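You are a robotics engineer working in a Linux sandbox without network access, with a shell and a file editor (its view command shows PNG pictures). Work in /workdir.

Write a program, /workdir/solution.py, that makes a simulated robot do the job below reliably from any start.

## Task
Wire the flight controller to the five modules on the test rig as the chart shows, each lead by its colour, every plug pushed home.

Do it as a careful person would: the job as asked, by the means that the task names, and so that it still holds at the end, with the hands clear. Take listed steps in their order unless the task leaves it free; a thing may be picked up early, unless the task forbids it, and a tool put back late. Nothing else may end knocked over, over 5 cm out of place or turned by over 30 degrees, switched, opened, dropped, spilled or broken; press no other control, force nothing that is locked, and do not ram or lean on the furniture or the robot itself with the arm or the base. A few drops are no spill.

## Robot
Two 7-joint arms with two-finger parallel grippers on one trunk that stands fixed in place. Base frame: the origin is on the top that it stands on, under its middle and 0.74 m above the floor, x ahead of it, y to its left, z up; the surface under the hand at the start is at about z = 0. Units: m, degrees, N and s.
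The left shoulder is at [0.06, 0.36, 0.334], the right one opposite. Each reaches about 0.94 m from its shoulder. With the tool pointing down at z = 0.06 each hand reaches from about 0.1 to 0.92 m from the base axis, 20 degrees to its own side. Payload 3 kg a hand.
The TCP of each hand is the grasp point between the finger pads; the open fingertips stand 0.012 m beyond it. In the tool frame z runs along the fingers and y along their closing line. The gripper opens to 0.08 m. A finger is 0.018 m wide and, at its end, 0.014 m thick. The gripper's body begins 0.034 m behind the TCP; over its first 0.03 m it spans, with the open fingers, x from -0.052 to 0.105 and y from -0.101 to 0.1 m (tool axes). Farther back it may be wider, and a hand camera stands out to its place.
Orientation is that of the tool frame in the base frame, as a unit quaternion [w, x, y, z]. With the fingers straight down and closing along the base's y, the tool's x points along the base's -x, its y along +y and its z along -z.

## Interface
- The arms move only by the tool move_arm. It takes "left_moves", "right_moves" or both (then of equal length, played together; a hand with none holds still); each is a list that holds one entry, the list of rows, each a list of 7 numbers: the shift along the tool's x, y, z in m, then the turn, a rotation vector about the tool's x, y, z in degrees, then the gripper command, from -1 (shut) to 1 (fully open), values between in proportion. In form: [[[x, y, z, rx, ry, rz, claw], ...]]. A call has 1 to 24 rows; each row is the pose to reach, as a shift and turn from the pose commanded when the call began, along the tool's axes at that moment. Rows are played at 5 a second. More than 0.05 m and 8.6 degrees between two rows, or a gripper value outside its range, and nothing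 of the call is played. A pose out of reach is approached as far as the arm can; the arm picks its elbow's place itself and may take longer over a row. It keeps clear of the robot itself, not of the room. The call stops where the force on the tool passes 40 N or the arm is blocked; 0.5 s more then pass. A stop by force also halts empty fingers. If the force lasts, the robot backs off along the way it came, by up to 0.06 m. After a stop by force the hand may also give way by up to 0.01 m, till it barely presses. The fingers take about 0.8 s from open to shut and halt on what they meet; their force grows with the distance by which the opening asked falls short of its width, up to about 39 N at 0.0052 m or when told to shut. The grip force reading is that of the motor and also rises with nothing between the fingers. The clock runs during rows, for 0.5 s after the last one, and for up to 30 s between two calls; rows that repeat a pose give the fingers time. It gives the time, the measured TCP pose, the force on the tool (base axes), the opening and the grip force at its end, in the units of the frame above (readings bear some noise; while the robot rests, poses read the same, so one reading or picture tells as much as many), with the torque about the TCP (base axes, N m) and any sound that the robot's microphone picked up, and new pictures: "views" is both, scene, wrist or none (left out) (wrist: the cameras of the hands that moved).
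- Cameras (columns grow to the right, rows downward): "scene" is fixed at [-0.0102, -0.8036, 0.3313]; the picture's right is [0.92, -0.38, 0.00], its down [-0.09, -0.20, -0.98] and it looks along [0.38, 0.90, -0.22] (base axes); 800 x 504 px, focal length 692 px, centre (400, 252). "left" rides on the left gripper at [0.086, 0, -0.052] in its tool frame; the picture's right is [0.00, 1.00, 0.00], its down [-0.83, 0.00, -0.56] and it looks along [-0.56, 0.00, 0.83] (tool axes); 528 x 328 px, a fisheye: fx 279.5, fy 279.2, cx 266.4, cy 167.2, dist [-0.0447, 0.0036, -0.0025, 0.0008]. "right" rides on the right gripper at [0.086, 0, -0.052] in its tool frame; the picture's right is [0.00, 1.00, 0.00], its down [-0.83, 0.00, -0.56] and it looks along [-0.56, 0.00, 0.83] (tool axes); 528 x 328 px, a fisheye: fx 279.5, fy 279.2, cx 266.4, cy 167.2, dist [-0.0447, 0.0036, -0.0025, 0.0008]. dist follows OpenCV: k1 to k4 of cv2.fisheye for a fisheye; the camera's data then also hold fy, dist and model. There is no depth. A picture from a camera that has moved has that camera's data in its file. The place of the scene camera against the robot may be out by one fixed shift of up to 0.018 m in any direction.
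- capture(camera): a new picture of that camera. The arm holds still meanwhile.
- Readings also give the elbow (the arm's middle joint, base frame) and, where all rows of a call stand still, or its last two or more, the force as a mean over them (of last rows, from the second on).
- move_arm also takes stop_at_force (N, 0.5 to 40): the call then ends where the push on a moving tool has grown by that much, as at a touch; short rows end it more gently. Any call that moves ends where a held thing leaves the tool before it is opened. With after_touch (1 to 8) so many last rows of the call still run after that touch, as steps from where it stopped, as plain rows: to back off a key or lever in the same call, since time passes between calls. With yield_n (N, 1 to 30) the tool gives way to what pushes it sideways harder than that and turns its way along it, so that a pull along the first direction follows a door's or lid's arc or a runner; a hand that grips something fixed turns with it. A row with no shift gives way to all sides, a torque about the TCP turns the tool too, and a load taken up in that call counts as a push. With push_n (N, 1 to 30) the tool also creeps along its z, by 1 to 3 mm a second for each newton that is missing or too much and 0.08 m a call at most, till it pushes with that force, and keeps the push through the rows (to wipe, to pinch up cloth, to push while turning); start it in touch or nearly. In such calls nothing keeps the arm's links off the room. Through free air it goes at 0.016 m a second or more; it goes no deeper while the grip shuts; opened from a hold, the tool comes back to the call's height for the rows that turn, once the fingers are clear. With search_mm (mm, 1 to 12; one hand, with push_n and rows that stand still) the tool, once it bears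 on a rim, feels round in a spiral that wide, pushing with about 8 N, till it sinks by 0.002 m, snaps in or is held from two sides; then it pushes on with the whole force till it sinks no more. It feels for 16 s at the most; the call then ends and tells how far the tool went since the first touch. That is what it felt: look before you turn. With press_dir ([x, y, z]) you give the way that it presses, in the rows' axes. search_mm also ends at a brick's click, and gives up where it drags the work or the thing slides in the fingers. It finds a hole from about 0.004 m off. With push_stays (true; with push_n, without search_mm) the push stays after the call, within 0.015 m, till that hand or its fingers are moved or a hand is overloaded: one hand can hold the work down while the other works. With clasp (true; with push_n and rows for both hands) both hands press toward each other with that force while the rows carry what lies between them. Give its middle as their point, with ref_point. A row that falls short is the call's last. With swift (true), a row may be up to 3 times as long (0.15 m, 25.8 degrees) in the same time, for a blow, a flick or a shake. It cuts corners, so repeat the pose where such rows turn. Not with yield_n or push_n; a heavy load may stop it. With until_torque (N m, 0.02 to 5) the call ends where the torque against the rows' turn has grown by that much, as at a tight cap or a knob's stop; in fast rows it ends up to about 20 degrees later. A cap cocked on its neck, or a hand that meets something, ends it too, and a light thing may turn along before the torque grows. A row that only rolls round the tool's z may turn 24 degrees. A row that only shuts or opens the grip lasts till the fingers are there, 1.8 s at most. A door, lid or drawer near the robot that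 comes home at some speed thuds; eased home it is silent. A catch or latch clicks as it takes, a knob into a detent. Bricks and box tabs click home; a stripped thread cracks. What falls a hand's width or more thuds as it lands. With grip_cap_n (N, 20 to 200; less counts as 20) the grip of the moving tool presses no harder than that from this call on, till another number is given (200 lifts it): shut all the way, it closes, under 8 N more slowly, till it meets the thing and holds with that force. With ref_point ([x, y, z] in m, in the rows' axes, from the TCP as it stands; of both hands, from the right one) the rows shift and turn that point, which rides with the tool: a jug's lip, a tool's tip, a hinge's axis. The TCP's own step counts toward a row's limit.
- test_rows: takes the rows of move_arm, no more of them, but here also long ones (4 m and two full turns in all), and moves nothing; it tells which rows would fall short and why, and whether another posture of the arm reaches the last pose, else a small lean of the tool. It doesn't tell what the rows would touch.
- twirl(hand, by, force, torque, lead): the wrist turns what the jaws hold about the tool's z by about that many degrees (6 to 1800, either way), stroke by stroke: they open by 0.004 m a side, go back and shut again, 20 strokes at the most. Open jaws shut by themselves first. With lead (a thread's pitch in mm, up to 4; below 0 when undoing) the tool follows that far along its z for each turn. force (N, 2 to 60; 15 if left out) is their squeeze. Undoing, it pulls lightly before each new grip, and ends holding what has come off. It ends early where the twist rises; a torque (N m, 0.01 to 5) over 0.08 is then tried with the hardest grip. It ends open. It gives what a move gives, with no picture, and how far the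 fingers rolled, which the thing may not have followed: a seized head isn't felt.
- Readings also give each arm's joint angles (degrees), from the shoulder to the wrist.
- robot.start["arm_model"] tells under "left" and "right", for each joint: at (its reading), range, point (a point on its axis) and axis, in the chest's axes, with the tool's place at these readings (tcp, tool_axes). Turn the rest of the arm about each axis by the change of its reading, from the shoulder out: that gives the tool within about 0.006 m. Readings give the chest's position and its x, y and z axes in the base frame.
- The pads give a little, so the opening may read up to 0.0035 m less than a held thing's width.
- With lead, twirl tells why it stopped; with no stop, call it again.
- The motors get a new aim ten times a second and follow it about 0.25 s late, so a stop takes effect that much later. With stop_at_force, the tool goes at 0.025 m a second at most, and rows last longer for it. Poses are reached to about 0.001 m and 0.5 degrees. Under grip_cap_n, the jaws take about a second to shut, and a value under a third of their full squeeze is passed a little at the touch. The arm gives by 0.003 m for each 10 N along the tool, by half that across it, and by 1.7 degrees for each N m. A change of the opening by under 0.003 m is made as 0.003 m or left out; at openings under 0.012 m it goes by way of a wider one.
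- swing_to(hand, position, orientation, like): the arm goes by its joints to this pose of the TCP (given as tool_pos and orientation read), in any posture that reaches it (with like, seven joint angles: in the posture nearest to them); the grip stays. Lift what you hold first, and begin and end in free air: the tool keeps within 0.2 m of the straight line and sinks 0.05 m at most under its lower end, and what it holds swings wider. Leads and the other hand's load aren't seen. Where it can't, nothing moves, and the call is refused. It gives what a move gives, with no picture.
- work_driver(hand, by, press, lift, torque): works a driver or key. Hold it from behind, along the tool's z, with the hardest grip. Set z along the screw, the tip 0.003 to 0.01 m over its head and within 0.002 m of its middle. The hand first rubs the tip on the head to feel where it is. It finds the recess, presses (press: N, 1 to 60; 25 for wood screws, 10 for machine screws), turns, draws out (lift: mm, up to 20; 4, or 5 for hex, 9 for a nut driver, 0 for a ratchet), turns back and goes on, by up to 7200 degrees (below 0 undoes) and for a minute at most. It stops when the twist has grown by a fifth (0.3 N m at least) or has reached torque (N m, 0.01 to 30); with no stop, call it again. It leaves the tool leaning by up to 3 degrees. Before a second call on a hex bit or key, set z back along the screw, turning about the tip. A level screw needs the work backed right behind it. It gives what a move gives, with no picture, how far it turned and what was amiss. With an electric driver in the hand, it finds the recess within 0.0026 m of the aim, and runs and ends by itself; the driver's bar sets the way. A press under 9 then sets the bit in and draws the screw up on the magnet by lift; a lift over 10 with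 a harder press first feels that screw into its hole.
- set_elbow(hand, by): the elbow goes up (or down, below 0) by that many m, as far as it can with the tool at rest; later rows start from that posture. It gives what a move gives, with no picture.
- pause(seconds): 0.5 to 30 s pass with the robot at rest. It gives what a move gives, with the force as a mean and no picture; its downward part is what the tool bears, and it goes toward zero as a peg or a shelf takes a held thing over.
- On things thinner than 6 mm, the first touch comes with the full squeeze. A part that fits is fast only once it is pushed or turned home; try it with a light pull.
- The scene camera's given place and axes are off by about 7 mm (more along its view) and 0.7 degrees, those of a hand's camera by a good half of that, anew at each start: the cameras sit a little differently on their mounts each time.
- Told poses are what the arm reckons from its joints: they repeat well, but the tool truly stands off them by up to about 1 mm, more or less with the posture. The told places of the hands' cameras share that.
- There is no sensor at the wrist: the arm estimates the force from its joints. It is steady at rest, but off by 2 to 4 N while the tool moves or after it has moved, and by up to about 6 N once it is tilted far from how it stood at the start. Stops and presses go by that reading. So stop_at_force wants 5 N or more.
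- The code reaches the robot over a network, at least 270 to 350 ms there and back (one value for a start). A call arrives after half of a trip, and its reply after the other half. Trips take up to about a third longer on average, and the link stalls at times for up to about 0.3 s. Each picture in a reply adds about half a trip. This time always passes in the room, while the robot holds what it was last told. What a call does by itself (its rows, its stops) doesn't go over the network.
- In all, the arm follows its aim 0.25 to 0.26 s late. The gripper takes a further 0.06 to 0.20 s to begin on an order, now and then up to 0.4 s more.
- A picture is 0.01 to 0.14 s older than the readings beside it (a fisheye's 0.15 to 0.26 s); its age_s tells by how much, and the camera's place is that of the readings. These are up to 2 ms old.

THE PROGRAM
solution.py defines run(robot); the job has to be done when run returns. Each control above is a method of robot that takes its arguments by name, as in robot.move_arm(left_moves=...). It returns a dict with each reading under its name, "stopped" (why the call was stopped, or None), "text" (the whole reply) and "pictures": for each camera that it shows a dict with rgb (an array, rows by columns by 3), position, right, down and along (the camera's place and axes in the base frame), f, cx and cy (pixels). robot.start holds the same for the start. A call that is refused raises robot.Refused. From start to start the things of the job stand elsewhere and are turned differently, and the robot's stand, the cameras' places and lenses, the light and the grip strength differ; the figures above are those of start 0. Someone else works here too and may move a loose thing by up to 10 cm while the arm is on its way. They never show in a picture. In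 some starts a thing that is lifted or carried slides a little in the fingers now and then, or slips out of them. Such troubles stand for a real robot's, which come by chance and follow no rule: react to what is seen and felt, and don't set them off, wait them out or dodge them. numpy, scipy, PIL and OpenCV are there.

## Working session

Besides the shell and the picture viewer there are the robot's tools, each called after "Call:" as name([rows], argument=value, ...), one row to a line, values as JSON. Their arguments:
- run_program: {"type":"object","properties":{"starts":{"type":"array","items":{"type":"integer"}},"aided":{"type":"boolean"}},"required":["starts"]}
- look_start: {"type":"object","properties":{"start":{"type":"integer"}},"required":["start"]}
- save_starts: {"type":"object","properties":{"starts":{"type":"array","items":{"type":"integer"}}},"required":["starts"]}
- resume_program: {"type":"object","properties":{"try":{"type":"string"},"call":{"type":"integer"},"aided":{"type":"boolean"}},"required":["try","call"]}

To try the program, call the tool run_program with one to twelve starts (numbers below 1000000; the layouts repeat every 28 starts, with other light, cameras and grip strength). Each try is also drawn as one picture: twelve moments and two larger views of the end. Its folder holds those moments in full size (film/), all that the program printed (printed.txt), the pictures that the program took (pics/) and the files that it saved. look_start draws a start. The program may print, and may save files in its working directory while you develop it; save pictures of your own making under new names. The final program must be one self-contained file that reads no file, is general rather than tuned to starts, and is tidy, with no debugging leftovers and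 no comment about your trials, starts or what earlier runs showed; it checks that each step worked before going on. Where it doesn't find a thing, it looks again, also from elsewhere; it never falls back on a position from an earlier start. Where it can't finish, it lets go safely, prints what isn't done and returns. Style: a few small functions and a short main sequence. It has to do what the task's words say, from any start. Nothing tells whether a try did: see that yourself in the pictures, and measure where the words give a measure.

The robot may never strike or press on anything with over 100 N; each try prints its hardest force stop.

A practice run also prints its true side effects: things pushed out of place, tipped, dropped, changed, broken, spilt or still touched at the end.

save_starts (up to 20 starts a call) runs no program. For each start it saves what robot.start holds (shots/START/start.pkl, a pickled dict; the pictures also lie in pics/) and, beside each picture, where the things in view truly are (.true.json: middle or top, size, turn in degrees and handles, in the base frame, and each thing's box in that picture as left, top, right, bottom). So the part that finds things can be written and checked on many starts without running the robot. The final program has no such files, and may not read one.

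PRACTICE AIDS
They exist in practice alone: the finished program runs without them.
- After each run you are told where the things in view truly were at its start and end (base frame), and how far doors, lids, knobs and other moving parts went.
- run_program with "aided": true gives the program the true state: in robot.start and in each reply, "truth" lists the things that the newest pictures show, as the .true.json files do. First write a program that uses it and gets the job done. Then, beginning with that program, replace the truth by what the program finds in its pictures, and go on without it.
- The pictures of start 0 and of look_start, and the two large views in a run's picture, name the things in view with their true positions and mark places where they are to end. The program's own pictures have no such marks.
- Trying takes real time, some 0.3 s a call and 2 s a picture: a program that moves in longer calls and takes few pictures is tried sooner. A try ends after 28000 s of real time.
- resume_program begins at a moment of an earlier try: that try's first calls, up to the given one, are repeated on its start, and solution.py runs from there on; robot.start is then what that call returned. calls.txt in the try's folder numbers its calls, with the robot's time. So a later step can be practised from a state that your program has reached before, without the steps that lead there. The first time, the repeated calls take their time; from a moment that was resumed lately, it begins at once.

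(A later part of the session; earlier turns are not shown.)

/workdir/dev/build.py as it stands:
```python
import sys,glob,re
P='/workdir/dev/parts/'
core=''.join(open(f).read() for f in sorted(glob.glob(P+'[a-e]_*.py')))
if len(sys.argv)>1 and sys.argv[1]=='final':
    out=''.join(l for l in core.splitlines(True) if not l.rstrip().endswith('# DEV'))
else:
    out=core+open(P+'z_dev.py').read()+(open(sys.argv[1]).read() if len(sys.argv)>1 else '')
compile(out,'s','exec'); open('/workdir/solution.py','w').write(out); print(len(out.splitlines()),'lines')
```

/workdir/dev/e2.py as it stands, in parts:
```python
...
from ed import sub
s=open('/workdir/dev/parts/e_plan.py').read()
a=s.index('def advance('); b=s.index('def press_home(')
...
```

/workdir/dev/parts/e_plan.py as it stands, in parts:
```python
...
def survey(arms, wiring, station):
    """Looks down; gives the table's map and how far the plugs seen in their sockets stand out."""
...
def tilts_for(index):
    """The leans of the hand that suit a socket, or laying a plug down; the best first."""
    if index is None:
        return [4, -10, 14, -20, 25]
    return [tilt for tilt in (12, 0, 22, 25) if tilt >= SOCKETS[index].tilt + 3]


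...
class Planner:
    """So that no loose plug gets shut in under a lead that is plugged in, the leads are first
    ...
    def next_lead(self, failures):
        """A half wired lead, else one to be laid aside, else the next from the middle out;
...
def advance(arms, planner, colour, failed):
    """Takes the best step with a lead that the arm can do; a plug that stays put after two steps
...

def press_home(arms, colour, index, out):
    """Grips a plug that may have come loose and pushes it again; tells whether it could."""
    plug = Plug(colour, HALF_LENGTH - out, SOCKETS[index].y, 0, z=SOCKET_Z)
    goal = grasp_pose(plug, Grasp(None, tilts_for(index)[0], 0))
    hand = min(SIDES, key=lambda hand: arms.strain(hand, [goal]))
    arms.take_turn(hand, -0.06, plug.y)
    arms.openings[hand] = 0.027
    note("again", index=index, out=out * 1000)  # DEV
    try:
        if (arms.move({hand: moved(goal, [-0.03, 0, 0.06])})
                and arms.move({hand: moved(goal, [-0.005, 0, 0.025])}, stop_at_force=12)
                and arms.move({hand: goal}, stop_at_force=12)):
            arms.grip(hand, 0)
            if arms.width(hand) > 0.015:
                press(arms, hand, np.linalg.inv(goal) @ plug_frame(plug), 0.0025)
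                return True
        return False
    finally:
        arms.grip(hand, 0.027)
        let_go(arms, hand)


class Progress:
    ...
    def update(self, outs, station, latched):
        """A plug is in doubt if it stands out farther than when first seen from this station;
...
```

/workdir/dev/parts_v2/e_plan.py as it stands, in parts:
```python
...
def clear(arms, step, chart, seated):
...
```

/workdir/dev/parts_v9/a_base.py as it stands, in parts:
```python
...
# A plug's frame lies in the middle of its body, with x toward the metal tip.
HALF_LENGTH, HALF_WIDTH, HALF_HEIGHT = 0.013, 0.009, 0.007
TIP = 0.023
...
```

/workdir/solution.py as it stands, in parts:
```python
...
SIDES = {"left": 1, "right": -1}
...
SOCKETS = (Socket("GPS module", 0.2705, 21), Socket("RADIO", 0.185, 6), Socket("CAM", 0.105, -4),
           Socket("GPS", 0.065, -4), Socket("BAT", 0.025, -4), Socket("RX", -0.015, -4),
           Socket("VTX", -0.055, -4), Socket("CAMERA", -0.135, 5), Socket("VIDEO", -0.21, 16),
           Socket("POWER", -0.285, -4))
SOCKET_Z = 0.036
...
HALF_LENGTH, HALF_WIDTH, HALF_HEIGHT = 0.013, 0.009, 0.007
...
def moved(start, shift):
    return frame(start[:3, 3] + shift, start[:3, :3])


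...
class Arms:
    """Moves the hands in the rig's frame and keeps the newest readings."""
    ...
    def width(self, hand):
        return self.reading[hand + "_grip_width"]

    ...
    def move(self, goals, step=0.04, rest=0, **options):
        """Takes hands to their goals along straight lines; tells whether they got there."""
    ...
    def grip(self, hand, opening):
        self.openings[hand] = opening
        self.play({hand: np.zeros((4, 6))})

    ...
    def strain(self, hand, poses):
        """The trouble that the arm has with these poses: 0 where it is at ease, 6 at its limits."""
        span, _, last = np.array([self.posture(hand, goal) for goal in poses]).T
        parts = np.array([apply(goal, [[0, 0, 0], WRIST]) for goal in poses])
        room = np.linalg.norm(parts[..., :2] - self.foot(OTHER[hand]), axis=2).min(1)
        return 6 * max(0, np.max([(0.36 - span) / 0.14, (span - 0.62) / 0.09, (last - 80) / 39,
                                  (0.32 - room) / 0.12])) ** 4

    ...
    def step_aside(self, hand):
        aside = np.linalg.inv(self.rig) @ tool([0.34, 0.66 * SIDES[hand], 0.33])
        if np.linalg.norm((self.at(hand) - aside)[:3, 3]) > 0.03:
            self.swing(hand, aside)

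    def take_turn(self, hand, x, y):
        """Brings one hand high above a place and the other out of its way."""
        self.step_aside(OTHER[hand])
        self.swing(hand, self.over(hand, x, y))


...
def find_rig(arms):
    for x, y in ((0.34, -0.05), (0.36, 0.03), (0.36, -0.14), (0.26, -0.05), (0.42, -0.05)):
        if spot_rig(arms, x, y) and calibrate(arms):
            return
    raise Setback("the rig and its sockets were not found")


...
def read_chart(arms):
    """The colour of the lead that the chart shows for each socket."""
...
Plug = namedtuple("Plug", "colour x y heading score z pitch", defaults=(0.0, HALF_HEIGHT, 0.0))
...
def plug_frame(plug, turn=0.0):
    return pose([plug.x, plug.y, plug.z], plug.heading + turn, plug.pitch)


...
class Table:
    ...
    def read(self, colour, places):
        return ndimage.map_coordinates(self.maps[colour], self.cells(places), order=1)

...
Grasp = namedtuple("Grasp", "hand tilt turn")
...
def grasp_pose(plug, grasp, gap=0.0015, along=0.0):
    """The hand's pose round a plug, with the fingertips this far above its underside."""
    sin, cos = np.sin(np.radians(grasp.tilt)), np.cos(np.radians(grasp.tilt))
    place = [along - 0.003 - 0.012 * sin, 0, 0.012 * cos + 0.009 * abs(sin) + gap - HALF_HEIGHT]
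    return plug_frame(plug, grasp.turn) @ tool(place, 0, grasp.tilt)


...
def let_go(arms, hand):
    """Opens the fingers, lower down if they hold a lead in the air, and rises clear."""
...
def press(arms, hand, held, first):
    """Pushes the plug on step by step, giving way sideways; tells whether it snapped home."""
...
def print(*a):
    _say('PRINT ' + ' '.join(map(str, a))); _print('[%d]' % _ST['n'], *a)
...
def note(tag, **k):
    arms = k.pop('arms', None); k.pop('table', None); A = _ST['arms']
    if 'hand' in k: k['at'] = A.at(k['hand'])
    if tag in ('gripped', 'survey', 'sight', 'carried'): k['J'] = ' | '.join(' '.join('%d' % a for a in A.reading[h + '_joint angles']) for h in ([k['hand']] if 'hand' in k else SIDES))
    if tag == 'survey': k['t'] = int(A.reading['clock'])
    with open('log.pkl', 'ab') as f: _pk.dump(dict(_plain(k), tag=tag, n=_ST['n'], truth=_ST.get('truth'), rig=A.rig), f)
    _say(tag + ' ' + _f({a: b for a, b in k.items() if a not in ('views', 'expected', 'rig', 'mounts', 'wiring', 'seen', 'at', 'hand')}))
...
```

```bash
cd /workdir && cat dev/parts/c_table.py dev/parts/d_hand.py
```

```text
# ---------------------------------------------------------------- plugs on the table

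Plug = namedtuple("Plug", "colour x y heading score z pitch", defaults=(0.0, HALF_HEIGHT, 0.0))

BODY = grid(np.linspace(-0.0115, 0.0115, 9), np.linspace(-0.0075, 0.0075, 6))
AROUND = np.vstack([grid(np.linspace(-0.012, 0.012, 9), (-0.0115, 0.0115)),
                    grid((-0.0155, 0.0155), (-0.008, -0.0065, 0.0065, 0.008))])
RELIEF = grid((-0.0155, -0.017, -0.0185), (-0.001, 0.001))
CORD = grid((-0.024, -0.027, -0.030), (-0.001, 0.001))


def laid(rows, points):
    """The points of a plug's frame on the table, for each row of x, y and heading."""
    rows = np.atleast_2d(rows)
    turned = np.exp(1j * np.radians(rows[:, 2:])) * (points[:, 0] + 1j * points[:, 1])
    return np.stack([rows[:, :1] + turned.real, rows[:, 1:2] + turned.imag], -1)


def plug_frame(plug, turn=0.0):
    return pose([plug.x, plug.y, plug.z], plug.heading + turn, plug.pitch)


def other_than(colour):
    return [other for other in LEADS if other != colour]


class Table:
    """A map of the colours on the table, put together from views that look down."""

    def __init__(self, views, low, high, cell):
        self.low, self.cell = np.array(low), cell
        x, y = np.meshgrid(*(np.arange(a, b, cell) for a, b in zip(low, high)), indexing="ij")
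        points = np.stack([x, y, np.full_like(x, HALF_HEIGHT)], -1)
        distance = np.array([np.where(view.sees(points), abs(y - view.camera[1, 3]), np.inf)
                             for view in views])
        open_table = np.isfinite(distance.min(0)) & ((x < -0.012) | (abs(y) > RIG_END + 0.03))
        nearest = distance.argmin(0)
        self.maps = {colour: open_table * np.choose(
            nearest, [view.sample(view.mask(colour), points) for view in views])
            for colour in (*LEADS, "black")}
        leads = np.max([self.maps[colour] for colour in LEADS], 0)
        self.maps["thick"] = ndimage.grey_opening(leads, round(0.008 / cell))

    def cells(self, places):
        return np.moveaxis((places - self.low) / self.cell, -1, 0)

    def read(self, colour, places):
        return ndimage.map_coordinates(self.maps[colour], self.cells(places), order=1)

    def likeness(self, colour, rows):
        """How well a plug with its black sleeve and cord fits at each row of x, y and heading."""
        def share(name, points):
            return self.read(name, laid(rows, points)).mean(1)
        return (share(colour, BODY) - 0.7 * share(colour, AROUND)
                + 0.25 * share("black", RELIEF) + 0.15 * share(colour, CORD))

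    def plugs(self, colour):
        """The loose plugs of a colour, the clearest first."""
        filled = ndimage.uniform_filter(self.maps[colour], round(0.018 / self.cell))
        found = []
        for _ in range(5):
            peak = np.unravel_index(filled.argmax(), filled.shape)
            if filled[peak] < 0.42:
                break
            start = [*(self.low + np.array(peak) * self.cell), 0]
            fits = [maximise(lambda rows: self.likeness(colour, rows), np.add(start, [0, 0, turn]),
                             [0.008, 0.008, 50], 200) for turn in (0, 90, 180, -90)]
            (x, y, heading), score = max(fits, key=lambda fit: fit[1])
            if score > 0.35 and all(np.hypot(x - p.x, y - p.y) > 0.015 for p in found):
                found.append(Plug(colour, x, y, (heading + 180) % 360 - 180, score))
            cv2.circle(filled, (int(peak[1]), int(peak[0])), round(0.016 / self.cell), 0, -1)
        return sorted(found, key=lambda plug: -plug.score)

    def clutter(self, plug, points, colours=LEADS):
        """The share of these points of the plug's frame that leads lie on."""
        places = laid(plug[1:4], points)[0]
        return np.max([self.read(colour, places) for colour in colours], 0).mean()

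    def nearness(self, colours, places):
        """How closely these leads pass by the places; about 1 right on a cord."""
        taken = np.max([self.maps[colour] for colour in colours], 0) > 0.15
        near = ndimage.gaussian_filter(ndimage.maximum_filter(taken, 3) * 7.0, 0.02 / self.cell)
        return ndimage.map_coordinates(near, self.cells(places), order=1)

    def lies_on(self, upper, lower):
        """How many cells of one lead fill gaps in the other's cord, as where it lies across it."""
        cells = np.argwhere((self.maps[upper] > 0.7) & (self.maps[lower] < 0.2))
        both_ways = grid((-0.021, -0.016, -0.011, 0.011, 0.016, 0.021), (0,))
        lines = laid(grid((0,), (0,), np.arange(0, 180, 10)), both_ways)
        probes = np.moveaxis(cells[:, None, None] + lines / self.cell, -1, 0)
        cord = ndimage.map_coordinates(ndimage.maximum_filter(self.maps[lower], 3), probes, order=1)
        return (cord.min(2).max(1) > 0.05).sum()

    def cord(self, plug):
        """Places along the cord behind a plug, 4 mm apart, headed toward the plug."""
        ahead = grid(np.arange(-0.016, 0, 0.004), (-0.001, 0, 0.001))
        turns = np.arange(-20, 21, 4)
        row, trail = np.r_[laid(plug[1:4], grid((-0.018,), (0,)))[0, 0], plug.heading], []
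        for _ in range(20):
            rows = row + np.outer(turns, [0, 0, 1])
            scores = self.read(plug.colour, laid(rows, ahead)).mean(1) - 0.003 * abs(turns)
            if scores.max() < 0.15:
                break
            row = rows[scores.argmax()]
            row[:2] = laid(row, grid((-0.004,), (0,)))[0, 0]
            trail.append(Plug(plug.colour, *row))
        return trail


# ---------------------------------------------------------------- picking up and laying down

Grasp = namedtuple("Grasp", "hand tilt turn")
# A lead is lifted by one plug till the hand is over top; its other plug comes down at landing.
Hoist = namedtuple("Hoist", "top landing")

HAND_OUTLINE = np.vstack([grid((-0.052,), np.linspace(-0.04, 0.04, 5), (-0.034, -0.1)),
                          grid((-0.042, 0.042), (-0.07, 0.07), (-0.034, -0.1)),
                          grid((-0.033, 0.033), (-0.1, 0.1), (-0.034, -0.1)),
                          grid((0.105,), (-0.03, 0.03), (-0.05,)),
                          grid((-0.009, 0.009), (-0.032, 0.032), (0.012,))])
FINGER = grid(np.linspace(-0.012, 0.008, 11), np.linspace(0.013, 0.031, 9))
NEAR_FINGER = grid(np.linspace(-0.018, 0.014, 11), np.linspace(0.013, 0.034, 9))
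HOVER_Z = 0.065
CARRY_Z = 0.075
HOIST_Z = 0.48


def beside_rig(x, y):
    return abs(y) > RIG_END + (0.03 if x > 0.04 else 0.1)


def grasp_pose(plug, grasp, gap=0.0015, along=0.0):
    """The hand's pose round a plug, with the fingertips this far above its underside."""
    sin, cos = np.sin(np.radians(grasp.tilt)), np.cos(np.radians(grasp.tilt))
    place = [along - 0.003 - 0.012 * sin, 0, 0.012 * cos + 0.009 * abs(sin) + gap - HALF_HEIGHT]
    return plug_frame(plug, grasp.turn) @ tool(place, 0, grasp.tilt)


def clear_of_rig(hand_pose, seated):
    """Whether the hand keeps off the modules and its fingers off the plugs in these sockets."""
    x, y, z = apply(hand_pose, HAND_OUTLINE).T
    on_rig = ((abs(y) < np.where(x < 0.07, RIG_END, 0.25)) & (z < 0.15)
              & (x > np.where(z > 0.065, 0.003, -0.005)))
    x, y, _ = apply(hand_pose, grid((-0.009, 0.009), np.linspace(-0.03, 0.03, 7), (0.006,))).T
    return not on_rig.any() and not any(((x > -0.03) & (abs(y - SOCKETS[index].y) < 0.012)).any()
                                        for index in seated)


def crowding(table, plug, along=0.0, inward=0.0):
    """How much of the place for each finger is taken by leads; plugs near it count far more."""
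    def share(points, side, colours):
        return table.clutter(plug, (points + [along, -inward, 0]) * [1, side, 1], colours)
    return np.array([share(FINGER, side, LEADS) + 5 * share(NEAR_FINGER, side, ["thick"])
                     for side in (1, -1)])


def covered(table, plug):
    return table.clutter(plug, BODY * 0.9, other_than(plug.colour)) > 0.04


def way_in(table, plug):
    """Where along the plug the fingers come down: off it, if other leads must be pushed away."""
    if not covered(table, plug) and crowding(table, plug).max() < 0.4:
        return 0.0
    return min(np.arange(-0.045, 0.04, 0.005),
               key=lambda along: crowding(table, plug, along).sum() + max(-along, 1.8 * along))


def viewpoint(plug):
    """The hand's pose that brings its camera right above the plug."""
    x = min(plug.x + 0.05, 0.16 if beside_rig(plug.x, plug.y) else 0.0)
    return tool([x, plug.y, 0.15], 0, np.interp(x, [0.09, 0.16], [-22, -12]))


def look_closely(arms, hand, plug):
    """Finds the plug again from nearby; gives it and the map of its surroundings."""
    arms.take_turn(hand, *viewpoint(plug)[:2, 3])
    view, = arms.look({hand: viewpoint(plug)})
    table = Table([view], (plug.x - 0.11, plug.y - 0.11), (plug.x + 0.11, plug.y + 0.11), 0.0008)
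    near = [p for p in table.plugs(plug.colour) if np.hypot(p.x - plug.x, p.y - plug.y) < 0.012]
    note("close", table=table, plugs=near, plug=plug, views=[view])  # DEV
    if not near:
        raise Setback(f"the {plug.colour} plug is no longer where it was")
    return near[0], table


def above(hand_pose):
    """The same pose higher up: over the aerials near the rig, but low near the shoulders."""
    return at_height(hand_pose, np.interp(hand_pose[0, 3], [-0.13, -0.08], [0.08, 0.16]))


def body_mask(view, colour):
    return view.mask("pale" if colour == "white" else colour)


def find_sleeve(view, colour, expected, lowest, highest):
    """Where the black sleeve leaves a plug's back, in the plug's expected frame, or None."""
    value = np.log(view.rgb.max(2) + 0.2)
    arc = np.radians(np.linspace(-10, 190, 15))
    ring = np.stack([0 * arc, np.cos(arc), np.sin(arc)], 1)
    cell = 0.00015
    backs = grid((-HALF_LENGTH,), np.arange(-0.003, 0.003, cell), np.arange(lowest, highest, cell))

    def around(image, off):
        places = apply(expected, backs[:, None] + ring * (RELIEF_RADIUS + off))
        return view.sample(image, places).mean(1)

    darkness = around(value, 0.0012) - around(value, -0.0009)
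    outline = around(value, 0.0005) - around(value, -0.0005)
    on_body = around(body_mask(view, colour), 0.0015) + 0.1
    best = np.argmax(outline * ramp(darkness, 0, 0.6) * on_body)
    return backs[best] if darkness[best] >= 0.3 else None


def look_from_behind(arms, plug, grasp):
    """Gives the plug with its pitch, as a kink in its cord may prop its back up."""
    down = grasp_pose(plug, grasp)
    arms.openings[grasp.hand] = 0.035
    arms.move({grasp.hand: above(down)})
    view, = arms.look({grasp.hand: at_height(down, HOVER_Z + 0.002 * grasp.tilt)}, step=0.025)
    back = find_sleeve(view, plug.colour, plug_frame(plug), -0.003, 0.021)
    rise = 0 if back is None else max(back[2], 0)
    note("behind", back=back if back is None else back[1:] * 1000, views=[view], colour=plug.colour, expected=plug_frame(plug))  # DEV
    return plug._replace(z=plug.z + rise / 2, pitch=-np.degrees(np.arcsin(rise / 0.03)))


def close_on(arms, hand, down, goal, opening):
    """Comes down with the fingers so far open, slides along to the goal and shuts them."""
    arms.openings[hand] = opening
    there = (arms.move({hand: above(down)})
             and arms.move({hand: at_height(down, HOVER_Z)}, step=0.025, rest=1)
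             and arms.move({hand: moved(down, [0, 0, 0.01])}, stop_at_force=12)
             and arms.move({hand: down}, step=0.003, stop_at_force=12)
             and (np.allclose(down, goal) or arms.move({hand: goal}, step=0.004, stop_at_force=12)))
    if not there:
        raise Setback("something was in the way of the fingers")
    arms.grip(hand, 0)


def holds_plug(arms, hand):
    return abs(arms.width(hand) - 0.0172) < 0.0013


def tip_over(arms, plug, grasp, seated, toward_rig):
    """Rolls a plug off its narrow side with one open finger, which rises as it pushes."""
    arms.grip(grasp.hand, 0.04)
    side = 1 if (arms.at(grasp.hand)[0, 1] > 0) == toward_rig else -1
    for across, gap in ((0.011, 0.008), (0.027, 0.021), (0.036, 0.016)):
        goal = grasp_pose(plug, grasp._replace(tilt=0), gap, 0.003) @ pose([0, across * side, 0])
        if not (clear_of_rig(goal, seated)
                and arms.move({grasp.hand: goal}, step=0.003, stop_at_force=8)):
            break


def leaning_clear(table, plug, grasp, seated):
    """The grasp, leaning back to keep off the rig and in case the plug sinks flat; or None."""
    for extra in np.arange(min(-plug.pitch, 4, 26 - grasp.tilt), 7 - plug.pitch, 2):
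        leaning = grasp._replace(tilt=grasp.tilt + extra)
        if all(clear_of_rig(moved(grasp_pose(plug, leaning, along=along), [-0.004, 0, 0]), seated)
               for along in (0, way_in(table, plug))):
            return leaning
    return None


def pick(arms, plug, grasp, table, seated, tries):
    """Grips the plug by its sides, sliding the fingers along it to push other leads away;
    gives its frame in the hand."""
    grasp = leaning_clear(table, plug, grasp, seated)
    if grasp is None:
        raise Setback(f"the {plug.colour} plug lies too near the rig")
    crowded = (crowding(table, plug).max() > 0.02
               or table.clutter(plug, AROUND * [2, 1, 1], other_than(plug.colour)) > 0.005)
    gap, entry = 0.005 if crowded else 0.0015, way_in(table, plug)
    note("pick", grasp=grasp, gap=gap, entry=round(entry, 3), crowd=crowding(table, plug).round(2))  # DEV
    opening = (0.025 if crowded else 0.03) + 0.028 * abs(np.sin(np.radians(grasp.turn)))
    close_on(arms, grasp.hand, *(grasp_pose(plug, grasp, gap, a) for a in (entry, 0)), opening)
    note("gripped", width=arms.width(grasp.hand), hand=grasp.hand, plug=plug, grasp=grasp)  # DEV
    if not holds_plug(arms, grasp.hand):
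        tip_over(arms, plug, grasp, seated, tries % 2 == 1)
        raise Setback(f"the fingers did not close on the {plug.colour} plug's sides")
    lying = plug_frame(plug, grasp.turn)
    held = np.linalg.inv(arms.at(grasp.hand)) @ lying
    held[1, 3] = 0
    if entry < -0.004:
        arms.shift(grasp.hand, lying[:3, :3] @ [-0.03, 0, 0.002], step=0.005)
    return held


def off_rig(hand_pose, z):
    """The pose at another height, drawn back from the rig's face unless it is beside the rig."""
    x, y, _ = hand_pose[:3, 3]
    return frame([x if beside_rig(x, y) else min(x, -0.055), y, z], hand_pose[:3, :3])


def laying_out(landing, goal):
    """Poses that set a hanging plug down and draw its cord toward the goal, so it falls flat."""
    x, y = off_rig(goal, 0)[:2, 3] - landing
    line = pose([*landing, 0], np.degrees(np.arctan2(y, x)))
    return [line @ frame([along, 0, z], goal[:3, :3])
            for along, z in ((0.015, HOIST_Z), (0.015, 0.42), (0.125, 0.36), (0.2, 0.29))]


def carry_path(start, goal, hoist=None):
    """Up and over the goal; with hoist, the whole lead is lifted and laid out again."""
    x, y = start[:2, 3]
    path = [at_height(start, CARRY_Z)]
    if hoist:
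        path += [off_rig(start, 0.12), frame([*hoist.top, HOIST_Z], start[:3, :3]),
                 *laying_out(hoist.landing, goal), off_rig(goal, 0.16)]
    elif x > (room_to_turn := np.interp(start[1, 1], [0.3, 1], [-0.12, -0.065])):
        path.append(frame([room_to_turn, y, CARRY_Z], start[:3, :3]))
    return path + [off_rig(goal, CARRY_Z)]


def carry(arms, hand, path):
    width = arms.width(hand)
    for goal in path:
        hangs_free = min(arms.at(hand)[2, 3], goal[2, 3]) > 0.4
        there = arms.move({hand: goal}, stop_at_force=25 if hangs_free else 12)
        if arms.width(hand) < width - 0.002:
            raise Setback("the lead slipped out of the fingers")
        if not there and (arms.reading["stopped"] or goal is path[-1]):
            raise Setback("the hand did not get to where the lead goes")
    note("carried", hand=hand)  # DEV


def lay_down(arms, hand, goal, hoist=None):
    carry(arms, hand, carry_path(arms.at(hand), goal, hoist))
    arms.move({hand: moved(goal, [0, 0, 0.015])}, stop_at_force=8)
    arms.move({hand: goal}, step=0.002, stop_at_force=7)


def let_go(arms, hand):
    """Opens the fingers, lower down if they hold a lead in the air, and rises clear."""
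    if arms.openings[hand] == 0:
        if arms.width(hand) > 0.002 and arms.at(hand)[2, 3] > 0.05:
            arms.move({hand: off_rig(arms.at(hand), 0.022)}, step=0.005, stop_at_force=8)
        arms.grip(hand, np.clip(arms.width(hand) + 0.008, 0.014, 0.08))
    x, _, z = arms.at(hand)[:3, 3]
    if z < 0.06:
        arms.move({hand: moved(arms.at(hand), [-0.008 * (x > -0.05), 0, 0.035])}, step=0.008)
    arms.openings[hand] = 0.045
    top = off_rig(arms.at(hand), min(above(arms.at(hand))[2, 3], 0.13))
    for _ in range(4):
        if arms.move({hand: top}, stop_at_force=9) or not arms.reading["stopped"]:
            break
        top = off_rig(moved(top, [0.012, 0, 0]), top[2, 3])
    arms.move({hand: above(arms.at(hand))})


def tows(table, plug, seated, spot):
    """Ways to pinch the plug's cord, pull it out and lay it down: the trouble and the poses."""
    stretch = grid(np.linspace(-0.01, 0.01, 9), (-0.003, 0, 0.003))
    for (count, place), turn, tilt, way in product(
            enumerate(table.cord(plug)), (0, 20, -20, 40, -40), (0, 15, -12), (0, 180)):
        out = pose([0, 0, 0], place.heading)[:3, :3] @ [-0.04, 0, 0.004]
        out[0] = min(out[0], -0.01)
        place = place._replace(heading=(place.heading + turn + way + 180) % 360 - 180)
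        start = grasp_pose(place, Grasp(None, tilt, 0), 0.0007, 0.003)
        if count > 0 and abs(place.heading) < 110 and clear_of_rig(start, seated):
            cost = (4 * crowding(table, place, 0.002, 0.007).sum() + 0.02 * count
                    + 4 * table.clutter(place, stretch, other_than(plug.colour))
                    + 0.005 * (abs(turn) + abs(tilt)) + 0.003 * way)
            yaw = 100 * np.sign(place.heading) - spot.heading if way else 0
            along = 0 if way else -0.022 - 0.004 * count
            end = grasp_pose(spot, Grasp(None, tilt, yaw), 0.004, along)
            pulled = moved(start, out)
            yield cost, [above(start), start, pulled, *carry_path(pulled, end), end]


def tow(arms, hand, poses):
    _, start, pulled, *_, end = poses
    close_on(arms, hand, start, start, 0.014)
    note("pinched", width=arms.width(hand), start=start[:3, 3], end=end[:3, 3])  # DEV
    if not 0.001 < arms.width(hand) < 0.0065:
        raise Setback("the fingers did not close on the cord")
    carry(arms, hand, [pulled])
    lay_down(arms, hand, end)


def rakes(table, plug, seated):
    """Ways to draw a lead that lies along the rig away from it: the trouble and the poses."""
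    across = np.linspace(-0.015, 0.015, 13)
    foot, lane = grid(np.linspace(-0.01, 0.01, 9), across), grid(np.arange(-0.1, 0, 0.003), across)
    for (count, place), tilt, gap in product(
            enumerate(table.cord(plug)), (0, 12, 22), (0.016, 0.022)):
        behind = place._replace(x=place.x + gap, heading=0)
        start = grasp_pose(behind, Grasp(None, tilt, 0), 0.001, 0.003)
        if place.x > -0.12 and 45 < abs(place.heading) < 135 and clear_of_rig(start, seated):
            cost = (0.3 + 0.02 * count + 0.005 * tilt + 8 * table.clutter(behind, foot)
                    + 8 * table.clutter(behind, lane, other_than(plug.colour)))
            yield cost, [above(start), start, moved(start, [-0.075, 0, 0])]


def rake(arms, hand, poses):
    note("rake", start=poses[1][:3, 3])  # DEV
    close_on(arms, hand, *poses[1:], 0)


# ---------------------------------------------------------------- pushing a plug in

GIVE = 0.0002  # metres that the hand is shifted to shed a newton of load


def fit_held(view, colour, expected):
    """A held plug's frame, from its black sleeve and its far top edge, or None."""
    back = find_sleeve(view, colour, expected, -0.009, 0.009)
    if back is None:
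        return None
    plugs = [expected @ pose(back, 0, pitch) @ pose([HALF_LENGTH, 0, 0])
             for pitch in np.arange(-45, 45, 0.2)]
    plugs = [plug for plug in plugs if (view.camera - plug)[:3, 3] @ plug[:3, 2] > HALF_HEIGHT]
    heights = HALF_HEIGHT + np.array([-0.0012, -0.0004, 0.0004, 0.0012])
    edge = grid((HALF_LENGTH,), np.linspace(-0.005, 0.005, 9), heights)
    places = np.array([apply(plug, edge) for plug in plugs]).reshape(-1, 9, 4, 3)
    steps = [np.diff(view.sample(channel, places[:, :, 1:3]))[..., 0].mean(1)
             for channel in cv2.split(view.rgb)]
    inside, _, _, outside = view.sample(body_mask(view, colour), places).mean(1).T
    edges = np.linalg.norm(steps, axis=0) * np.minimum.accumulate(inside) * (1 - outside) ** 2
    note("held", back=back[1:] * 1000, pitch=lean(np.linalg.inv(expected) @ plugs[edges.argmax()]), edge=edges.max(), views=[view], colour=colour, expected=expected)  # DEV
    return plugs[edges.argmax()] if edges.max() >= 0.03 else None


def holding(held, place):
    """The hand's pose that puts the plug level with its tip at place."""
    return pose(np.subtract(place, [TIP, 0, 0])) @ np.linalg.inv(held)


def lean(held):
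    return np.degrees(np.arcsin(held[2, 0]))


def check_lean(held, colour, index):
    if not SOCKETS[index].tilt <= lean(held) < 33:
        raise Setback(f"the {colour} plug sits at a bad angle in the fingers")


def sight(arms, hand, colour, index, held):
    """Sees plug and socket in one picture; gives the plug's frame in the hand and the hole."""
    seen = None
    for drop in (0.0015, 0, 0.003):
        low = socket_place(index) - [0.017, 0, 0.0005 * lean(held) + drop]
        view, = arms.look({hand: holding(held, low)}, step=0.008)
        if not holds_plug(arms, hand):
            raise Setback("the plug slipped out of the fingers")
        seen = fit_held(view, colour, arms.at(hand) @ held)
        hole = find_socket(view, socket_place(index), 0.004)
        note("sight", hole=None if hole is None else (hole - socket_place(index)) * 1000, hand=hand, seen=seen)  # DEV
        if seen is not None:
            held = np.linalg.inv(arms.at(hand)) @ seen
            check_lean(held, colour, index)
            if hole is not None:
                return held, hole
    return held, socket_place(index)


def feel(arms, hand, index, held):
    """Touches the wall beside the socket with the tip, to learn how far that stands out."""
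    wall = socket_place(index) + [0, 0.0045, 0]
    arms.move({hand: holding(held, wall - [0.014, 0, 0])}, step=0.005)
    touched = not arms.shift(hand, [0.023, 0, 0], step=0.001, stop_at_force=6)
    depth = apply(arms.at(hand) @ held, [TIP, 0, 0])[0]
    note("feel", touched=touched, depth=depth * 1000)  # DEV
    arms.shift(hand, [-0.012, 0, 0], step=0.004)
    if not touched or depth > 0.006:
        raise Setback("the plug has slid back in the fingers")
    return held @ pose([-depth, 0, 0])


def push(arms, hand, held, hole):
    """Lines the plug up and pushes it in step by step; tells whether it snapped home."""
    before = holding(held, hole - [0.003, 0, 0])
    arms.move({hand: holding(held, hole - [0.009, 0, 0])}, step=0.005)
    for _ in range(2):
        arms.move({hand: before}, step=0.003, rest=1)
        if np.linalg.norm((arms.at(hand) - before)[1:3, 3]) < 0.0004:
            break
    return press(arms, hand, held, 0.006)


def press(arms, hand, held, first):
    """Pushes the plug on step by step, giving way sideways; tells whether it snapped home."""
    free, latched = arms.force(hand), arms.latched
    for step in (first, *[0.0025] * 12):
        arms.shift(hand, [step, *(arms.force(hand) - free)[1:] * GIVE], step=0.001)
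        depth = apply(arms.at(hand) @ held, [TIP, 0, 0])[0]
        force = free[0] - arms.force(hand)[0]
        note("push", depth=depth * 1000, force=arms.force(hand) - free, snap=arms.latched > latched)  # DEV
        enough = 17 if arms.latched > latched or depth < 0.002 else 34
        if force > enough or arms.reading["stopped"]:
            break
    for _ in range(2):
        arms.shift(hand, (arms.force(hand) - free) * GIVE, step=0.003)
        note("relax", force=arms.force(hand) - free)  # DEV
    return arms.latched > latched


def plug_in(arms, hand, colour, index, held):
    """Aims the held plug at the socket and pushes, a little off the aim if that fails."""
    for attempt, nudge in enumerate(((0, 0), (0, 0), (0, -1), (0, 1), (1, 0), (-1, 0))):
        seen, hole = sight(arms, hand, colour, index, held)
        if attempt or abs(apply(np.linalg.inv(held) @ seen, [TIP, 0, 0])[2]) > 0.002:
            seen, hole = sight(arms, hand, colour, index, feel(arms, hand, index, seen))
        held = seen
        if push(arms, hand, held, hole + np.array([0, *nudge]) * 0.0013):
            arms.grip(hand, 0.025)
            return
        arms.shift(hand, [-0.018, 0, 0], step=0.003)
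    raise Setback(f"the {colour} plug did not go into {SOCKETS[index].name}")
```

```bash
cd /workdir && grep -n "survey\|again\|PRINT" runs/039_start197/notes.txt | cut -c1-220
```

```text
7: 35 survey outs:(None None None None None None None None None None) latched:0 J:8 -5 -1 133 3 81 6 | -7 -5 2 133 -2 81 -3 t:88
14: 65 survey outs:(None None None None None None None None None None) latched:0 J:9 -5 -2 133 3 81 5 | -7 -5 2 133 -2 81 -3 t:191
23: 95 survey outs:(None None None None None None None None None None) latched:0 J:10 -5 -3 133 3 81 6 | -9 -5 4 133 -2 81 -4 t:295
30:125 survey outs:(None None None None None None None None None None) latched:0 J:11 -5 -4 133 3 81 5 | -9 -5 5 133 -2 81 -4 t:405
37:155 survey outs:(None None None None None None None None None None) latched:0 J:9 -5 -1 133 3 81 5 | -4 -5 0 133 -2 81 -3 t:514
57:197 survey outs:(None None None None None None 29.1 None None None) latched:1 J:12 -5 -5 133 3 81 6 | -10 -5 5 133 -2 81 -4 t:633
77:233 survey outs:(None None None None None None 28.2 None 27 None) latched:2 J:11 -5 -4 133 3 81 6 | -9 -5 4 133 -2 81 -4 t:715
98:269 PRINT Trying again: the yellow plug sits at a bad angle in the fingers.
99:275 survey outs:(None None None None None None 32.3 None 29.9 None) latched:2 J:-18 -31 22 156 12 68 -6 | -17 -30 17 156 8 68 -7 t:841
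108:305 survey outs:(None None None None None None 28.4 None 27.2 None) latched:2 J:8 -5 -1 133 3 81 6 | -7 -5 2 133 -2 81 -3 t:958
115:323 PRINT Trying again: the fingers did not close on the yellow plug's sides.
116:329 survey outs:(None None None None None None 29.5 None 28.1 None) latched:2 J:28 -17 -14 139 3 84 15 | -21 -17 10 139 -3 84 -11 t:1013
122:356 survey outs:(None None None None None None 28.6 None 27.6 None) latched:2 J:9 -5 -1 133 3 81 5 | -3 -5 0 133 -2 81 -3 t:1083
145:403 survey outs:(None None None None None None 29.2 29.3 27.7 None) latched:3 J:11 -5 -4 133 3 81 6 | -9 -5 4 133 -2 81 -4 t:1213
152:418 PRINT Trying again: the fingers did not close on the yellow plug's sides.
153:424 survey outs:(None None None None None None 28.9 32.3 28.4 None) latched:3 J:-19 -31 23 156 12 68 -7 | -17 -30 17 156 8 68 -7 t:1262
160:442 PRINT Trying again: the fingers did not close on the yellow plug's sides.
161:448 survey outs:(None None None None None None 28.7 30.8 27.2 None) latched:3 J:28 -17 -14 139 3 84 14 | -21 -17 10 139 -2 84 -12 t:1318
167:475 survey outs:(None None None None None None 29 29.8 27.9 None) latched:3 J:9 -5 -2 133 3 81 5 | -6 -5 2 133 -2 81 -3 t:1385
189:514 survey outs:(None None 27 None None None 27.8 29.6 27 None) latched:4 J:8 -5 -1 133 3 81 5 | -5 -5 0 133 -2 81 -4 t:1472
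211:559 survey outs:(None 26.5 27.4 None None None 28.9 29.9 27.4 None) latched:5 J:9 -5 -2 133 3 81 6 | -11 -5 6 133 -2 81 -4 t:1618
234:599 survey outs:(None 26.1 27.4 None None 29.2 28.9 30.1 27.6 None) latched:6 J:15 -5 -8 133 2 81 6 | -8 -5 4 133 -2 81 -4 t:1704
254:643 survey outs:(None 25.8 27.7 27.1 None 29.1 28.4 29.6 27.3 None) latched:7 J:11 -5 -4 133 3 81 6 | -10 -5 5 133 -2 81 -4 t:1831
273:679 survey outs:(26.5 26.3 27 26.5 None 29.2 28.6 29.6 27.4 None) latched:8 J:9 -5 -2 133 3 81 5 | -5 -5 0 133 -2 81 -4 t:1907
294:724 survey outs:(26.5 26.2 27.2 26.8 None 29 28.9 29.5 27.9 29.9) latched:9 J:12 -5 -4 133 3 81 6 | -8 -5 3 133 -2 81 -4 t:2050
375:832 PRINT Trying again: the red plug did not go into BAT.
376:838 survey outs:(28 30 31 29.5 None 32.8 32.8 32.8 29.4 33.1) latched:9 J:-19 -31 22 156 11 68 -7 | -17 -30 17 156 8 68 -7 t:2279
396:874 survey outs:(26.5 26.4 27.1 26.6 26.7 29 28.4 29.5 27.4 29.7) latched:10 J:13 -5 -6 133 3 81 5 | -8 -5 3 133 -2 81 -4 t:2352
397:876 again index:8 out:27.4
407:899 survey outs:(26.6 26.2 27.3 26.3 26.6 29.1 29.4 29.6 27.4 29.6) latched:10 J:11 -5 -4 133 3 81 6 | -10 -5 5 133 -2 81 -3 t:2405
408:901 PRINT All five leads are plugged in.
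```

```bash
cd /workdir && for d in runs/039_*; do echo $d; grep  "survey" $d/notes.txt | tail -1 | sed 's/J:.*//' | cut -c1-200; grep again $d/notes.txt | cut -c1-100; done
```

```text
runs/039_start193
611 survey outs:(26.9 27.1 28.1 27.5 27.5 27.9 27.2 29 26.4 26.7) latched:10 
409 PRINT Trying again: the fingers did not close on the yellow plug's sides.
runs/039_start194
554 survey outs:(27.6 27.5 28.7 28 28.3 27.7 26.5 28.8 26.6 27.6) latched:10 
runs/039_start196
551 survey outs:(26.9 26.7 28 27.2 27 28.4 27.1 29 26.9 28.9) latched:10 
runs/039_start197
899 survey outs:(26.6 26.2 27.3 26.3 26.6 29.1 29.4 29.6 27.4 29.6) latched:10 
269 PRINT Trying again: the yellow plug sits at a bad angle in the fingers.
323 PRINT Trying again: the fingers did not close on the yellow plug's sides.
418 PRINT Trying again: the fingers did not close on the yellow plug's sides.
442 PRINT Trying again: the fingers did not close on the yellow plug's sides.
832 PRINT Trying again: the red plug did not go into BAT.
876 again index:8 out:27.4
runs/039_start198
584 survey outs:(27.3 27.1 28.1 27.9 27.8 28.6 27.5 29 27.4 28.9) latched:10 
runs/039_start200
581 survey outs:(26.5 26.2 27.2 26.8 26.9 28.2 27.5 28.9 27.5 28.9) latched:10 
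558 again index:7 out:29
runs/039_start203
602 survey outs:(26.9 26.5 27.6 26.9 26.7 28.6 28.6 29.6 28.1 28.6) latched:10 
482 PRINT Trying again: something was in the way of the fingers.
runs/039_start205
559 survey outs:(28.6 28.1 28.2 28.2 27.8 27.3 26.1 28.3 26.1 26.9) latched:10 
runs/039_start209
627 survey outs:(26.8 26.5 27.7 27.2 27.2 28 26.9 28.9 26.9 28.2) latched:10 
538 PRINT Trying again: the fingers did not close on the red plug's sides.
581 again index:6 out:27.1
606 again index:1 out:26.6
runs/039_start210
583 survey outs:(26.9 26.7 27.8 27.2 27 28.2 27 28.7 26.8 28.7) latched:10 
542 PRINT Trying again: the red plug sits at a bad angle in the fingers.
runs/039_start213
577 survey outs:(27.8 27.2 28.2 27.5 27.7 27.9 27.2 28.9 27.1 28.4) latched:10 
554 again index:8 out:27
runs/039_start215
556 survey outs:(27.1 26.6 27.8 27.6 27.9 28.2 27.2 28.9 27 28.6) latched:10 
```

```bash
cd /workdir && python3 - <<'EOF'
p='dev/parts/e_plan.py'
s=open(p).read()
i=s.index('def press_home(')
s=s[:i]+'''def press_home(arms, index, out):
    """Grips a plug in its socket and pushes it firmly once more; tells whether it could."""
    plug = Plug(None, HALF_LENGTH - out, SOCKETS[index].y, 0, z=SOCKET_Z)
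    goal = grasp_pose(plug, Grasp(None, tilts_for(index)[0], 0))
    hand = min(SIDES, key=lambda hand: arms.strain(hand, [goal]))
    arms.take_turn(hand, -0.06, plug.y)
    arms.openings[hand] = 0.027
    note("again", index=index, out=out * 1000)  # DEV
    try:
        if (arms.move({hand: moved(goal, [-0.03, 0, 0.06])})
                and arms.move({hand: moved(goal, [-0.005, 0, 0.025])}, stop_at_force=12)
                and arms.move({hand: goal}, stop_at_force=12)):
            arms.grip(hand, 0)
            note("regripped", width=arms.width(hand))  # DEV
            if arms.width(hand) > 0.015:
                press(arms, hand, np.linalg.inv(goal) @ plug_frame(plug), 0.0025)
                return True
        return False
    finally:
        arms.grip(hand, 0.027)
        let_go(arms, hand)


def wire(arms, wiring, seated, pressed):
    """Works plug by plug, each time from a new look, and notes the sockets that hold a plug in
    seated. As moving a lead tugs at the others, all plugs are pressed again at the end."""
    failures, misses, colour = defaultdict(list), 0, None
    for rounds_left in range(50, -1, -1):
        table, outs = survey(arms, wiring, (misses + len(failures[colour])) % 3)
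        seated.update(outs)
        if arms.latched < len(seated):
            seated.intersection_update(outs)
        planner = Planner(arms, table, wiring, seated)
        if not rounds_left or misses > 3 or not planner.unwired and seated <= pressed:
            return
        misses += 1
        try:
            if not planner.unwired:
                pressed.update(index for index in sorted(seated - pressed)
                               if press_home(arms, index, outs.get(index, 2 * HALF_LENGTH)))
            elif planner.loose and (len(planner.loose) == len(planner.unwired) or misses > 2):
                misses, colour = 0, planner.next_lead(failures)
                pressed.clear()
                advance(arms, planner, colour, failures[colour])
        except (Setback, arms.robot.Refused) as setback:
            print(f"Trying again: {setback}.")


def report(seated, pressed):
    troubles = {"Not plugged in": set(range(len(SOCKETS))) - seated,
                "Not checked for being home": seated - pressed}
    for trouble, indices in troubles.items():
        if indices:
            print(f"{trouble}: {', '.join(SOCKETS[index].name for index in sorted(indices))}.")
    if not any(troubles.values()):
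        print("All five leads are plugged in and pushed home.")


def run(robot):
    arms, seated, pressed = Arms(robot), set(), set()
    try:
        find_rig(arms)
        wire(arms, read_chart(arms), seated, pressed)
    except (Setback, robot.Refused) as setback:
        print(f"Giving up: {setback}.")
    for hand in SIDES:
        arms.step_aside(hand)
    report(seated, pressed)
'''
open(p,'w').write(s)
EOF
awk 'length>100 && !/# DEV/' dev/parts/[a-e]*.py; grep -n "Counter" dev/parts/*.py; python3 dev/build.py; python3 -m pyflakes solution.py 2>&1 | head; grep -h "push\b" runs/039_start200/notes.txt | tail -8; grep -A12 "again index" runs/039_start209/notes.txt | cut -c1-150 | head -30
```

```text
dev/parts/a_base.py:6:from collections import Counter, defaultdict, namedtuple
dev/parts/b_arms.py:220:    counts = Counter(sighting[0].hand for sighting, fits in zip(sightings, good) if fits)
1370 lines
python3.13: No module named pyflakes
544 push depth:10.3 force:[-19 0.625 0.6] snap:True
563 push depth:6.68 force:[-7 1.71 1.7] snap:False
564 push depth:6.69 force:[-11.8 4.32 2.5] snap:False
565 push depth:6.69 force:[-15.6 3.32 1.3] snap:False
566 push depth:6.79 force:[-21.9 2.03 1.8] snap:False
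567 push depth:6.76 force:[-26.9 4.54 3.3] snap:False
568 push depth:6.86 force:[-30 0.84 0.9] snap:False
569 push depth:6.93 force:[-37.5 4.95 3] snap:False
581 again index:6 out:27.1
586 push depth:9.11 force:[-5.3 1.6 1.1] snap:False
587 push depth:9.2 force:[-10.1 2.61 2.1] snap:False
588 push depth:9.2 force:[-15.4 3.61 3.3] snap:False
589 push depth:9.26 force:[-22.2 3.22 2.3] snap:False
590 push depth:9.36 force:[-26.5 3.12 1.3] snap:False
591 push depth:9.35 force:[-31.5 2.13 1.8] snap:False
592 push depth:9.48 force:[-36.1 2.93 2.4] snap:False
593 relax force:[-17.6 -4.48 -4]
594 relax force:[-10.6 -4.09 -3.3]
604 survey outs:(26.4 26.6 27.9 27.3 27.1 27.6 26.7 28.7 26.4 28.5) latched:10 J:17 -3 -3 132 6 81 10 | -17 -4 6 132 -5 81 -8 t:1673
606 again index:1 out:26.6
611 push depth:9.59 force:[-6.5 -0.294 1.3] snap:False
612 push depth:9.66 force:[-15.9 -0.286 3.5] snap:False
613 push depth:9.64 force:[-20.9 1.12 2.4] snap:False
614 push depth:9.74 force:[-27.5 1.22 3.6] snap:False
615 push depth:9.71 force:[-35.9 0.631 3.5] snap:False
616 relax force:[-13 -1.79 -4]
617 relax force:[-7.6 -1.39 -3]
627 survey outs:(26.8 26.5 27.7 27.2 27.2 28 26.9 28.9 26.9 28.2) latched:10 J:17 -4 -4 132 6 80 10 | -17 -4 6 132 -4 81 -8 t:1720
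629 PRINT All five leads are plugged in.
```

```bash
cd /workdir && python3 - <<'EOF'
import glob,re
for d in sorted(glob.glob('runs/039_*')+glob.glob('runs/033_*')):
    L=[l for l in open(d+'/notes.txt') if ' push ' in l]
    out=[];prev=None;ps=False
    for l in L:
        f=-float(re.search(r'force:\[(\S+)',l).group(1)); s='snap:True' in l
        if s and not ps: out.append('%d>%d'%(prev,f))
        prev=f;ps=s
    print(d[5:],' '.join(out))
EOF
```

```text
033_start160 15>11 17>11 13>8 13>11 20>17 15>11 9>15 14>8 13>8 13>12
033_start161 12>10 15>17 13>9 12>8 12>12 13>10 25>12 13>11 22>17 13>13
033_start162 11>8 8>9 15>12 15>16 14>12 10>8 17>14 18>12 22>17 21>17
033_start163 22>20 21>18 17>11 13>13 10>10 20>15 16>11 11>9 19>15 14>10
033_start165 20>17 14>10 13>10 11>12 16>14 13>12 10>14 15>12 21>17 11>11
033_start170 22>18 13>10 12>10 15>11 12>14 15>10 14>12 13>7 13>10 13>9
033_start172 8>9 17>12 17>16 14>10 18>12 21>16 15>13 8>7 17>10 15>17
033_start178 13>12 13>8 17>13 12>8 17>15 12>10 11>9 20>14 20>15 17>14
033_start181 17>13 20>17 22>19 14>13 13>13 16>13 13>9 12>9 9>10 17>12 10>8
033_start182 11>8 16>17 16>11 20>17 15>15 11>10 15>15 9>9 22>17 16>14
033_start184 12>10 15>11 13>16 13>12 12>18 12>12 13>15 21>13 13>8 9>10
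033_start187 15>11 16>11 18>12 16>15 14>10 11>7 20>13 17>16 15>11 9>10
039_start193 15>11 13>12 9>9 17>19 11>12 15>17 16>13 11>11 13>10 15>12
039_start194 17>16 25>23 23>21 12>8 12>12 15>9 21>17 18>16 14>9 12>11
039_start196 10>8 14>8 18>14 10>6 20>18 21>17 23>16 15>10 12>11 28>25
039_start197 22>19 21>17 19>15 16>13 9>10 13>16 14>15 17>13 12>8 12>12
039_start198 15>15 10>9 14>13 18>14 12>9 16>13 17>12 13>14 11>9 12>8
039_start200 12>13 11>13 21>19 20>15 17>13 20>18 16>10 20>16 13>10 17>12
039_start203 15>11 15>11 15>16 24>19 25>22 14>10 7>7 16>10 17>18 11>12
039_start205 21>17 13>11 12>11 15>16 13>7 16>12 16>14 13>10 17>12 12>15
039_start209 22>19 12>12 21>16 11>13 19>14 15>8 8>9 14>10 17>14 11>9
039_start210 17>12 11>8 10>12 11>12 14>16 15>15 12>9 17>15 15>13 12>14
039_start213 20>16 13>13 15>11 12>13 12>10 13>9 18>16 11>13 17>13 18>13
039_start215 12>7 15>18 17>13 15>14 14>12 11>14 18>12 12>13 17>12 18>14
```

```bash
cd /workdir && cp -r dev/parts dev/parts_v10 && ls runs/039_start209 && sed -n 583,596p runs/039_start209/calls.txt | cut -c1-260; python3 dev/build.py final; grep -n "note(\|DEV" solution.py; awk 'length>100' solution.py; python3 - <<'EOF'
import ast,re
src=open('/workdir/solution.py').read()
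t=ast.parse(src)
names=[]
for n in ast.walk(t):
    if isinstance(n,(ast.FunctionDef,ast.ClassDef)): names.append(n.name)
for n in t.body:
    if isinstance(n,ast.Assign):
        for tg in n.targets:
            for x in ast.walk(tg):
                if isinstance(x,ast.Name): names.append(x.id)
    if isinstance(n,(ast.Import,ast.ImportFrom)):
        names+= [a.asname or a.name for a in n.names]
print([n for n in names if len(re.findall(r'\b'+n+r'\b',src))<2])
# unused args / locals
for f in ast.walk(t):
    if isinstance(f,ast.FunctionDef):
        loads={x.id for x in ast.walk(f) if isinstance(x,ast.Name) and isinstance(x.ctx,ast.Load)}
        stores={x.id for x in ast.walk(f) if isinstance(x,ast.Name) and isinstance(x.ctx,ast.Store)}|{a.arg for a in f.args.args}
        u=stores-loads-{'_','self'}
        if u: print(f.name,u)
EOF
```

```text
calls.txt
film
film.png
log.pkl
notes.txt
pics
printed.txt
solution.py
583 1631.9 s move_arm
584 1633.7 s move_arm
585 1635.7 s move_arm
586 1637.1 s move_arm
587 1638.5 s move_arm
588 1639.9 s move_arm
589 1641.3 s move_arm
590 1642.7 s move_arm
591 1644.1 s move_arm
592 1645.5 s move_arm
593 1646.9 s move_arm
594 1648.1 s move_arm
595 1650.3 s move_arm
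596 1652.1 s move_arm
1297 lines
['run', 'HALF_WIDTH']
```

```bash
cd /workdir && sed -i 's/^HALF_LENGTH, HALF_WIDTH, HALF_HEIGHT = 0.013, 0.009, 0.007/HALF_LENGTH, HALF_HEIGHT = 0.013, 0.007/' dev/parts/a_base.py && cp dev/parts/* dev/parts_v10/ && grep -n HALF_WIDTH dev/parts/*; python3 dev/build.py
```

```text
1370 lines
```

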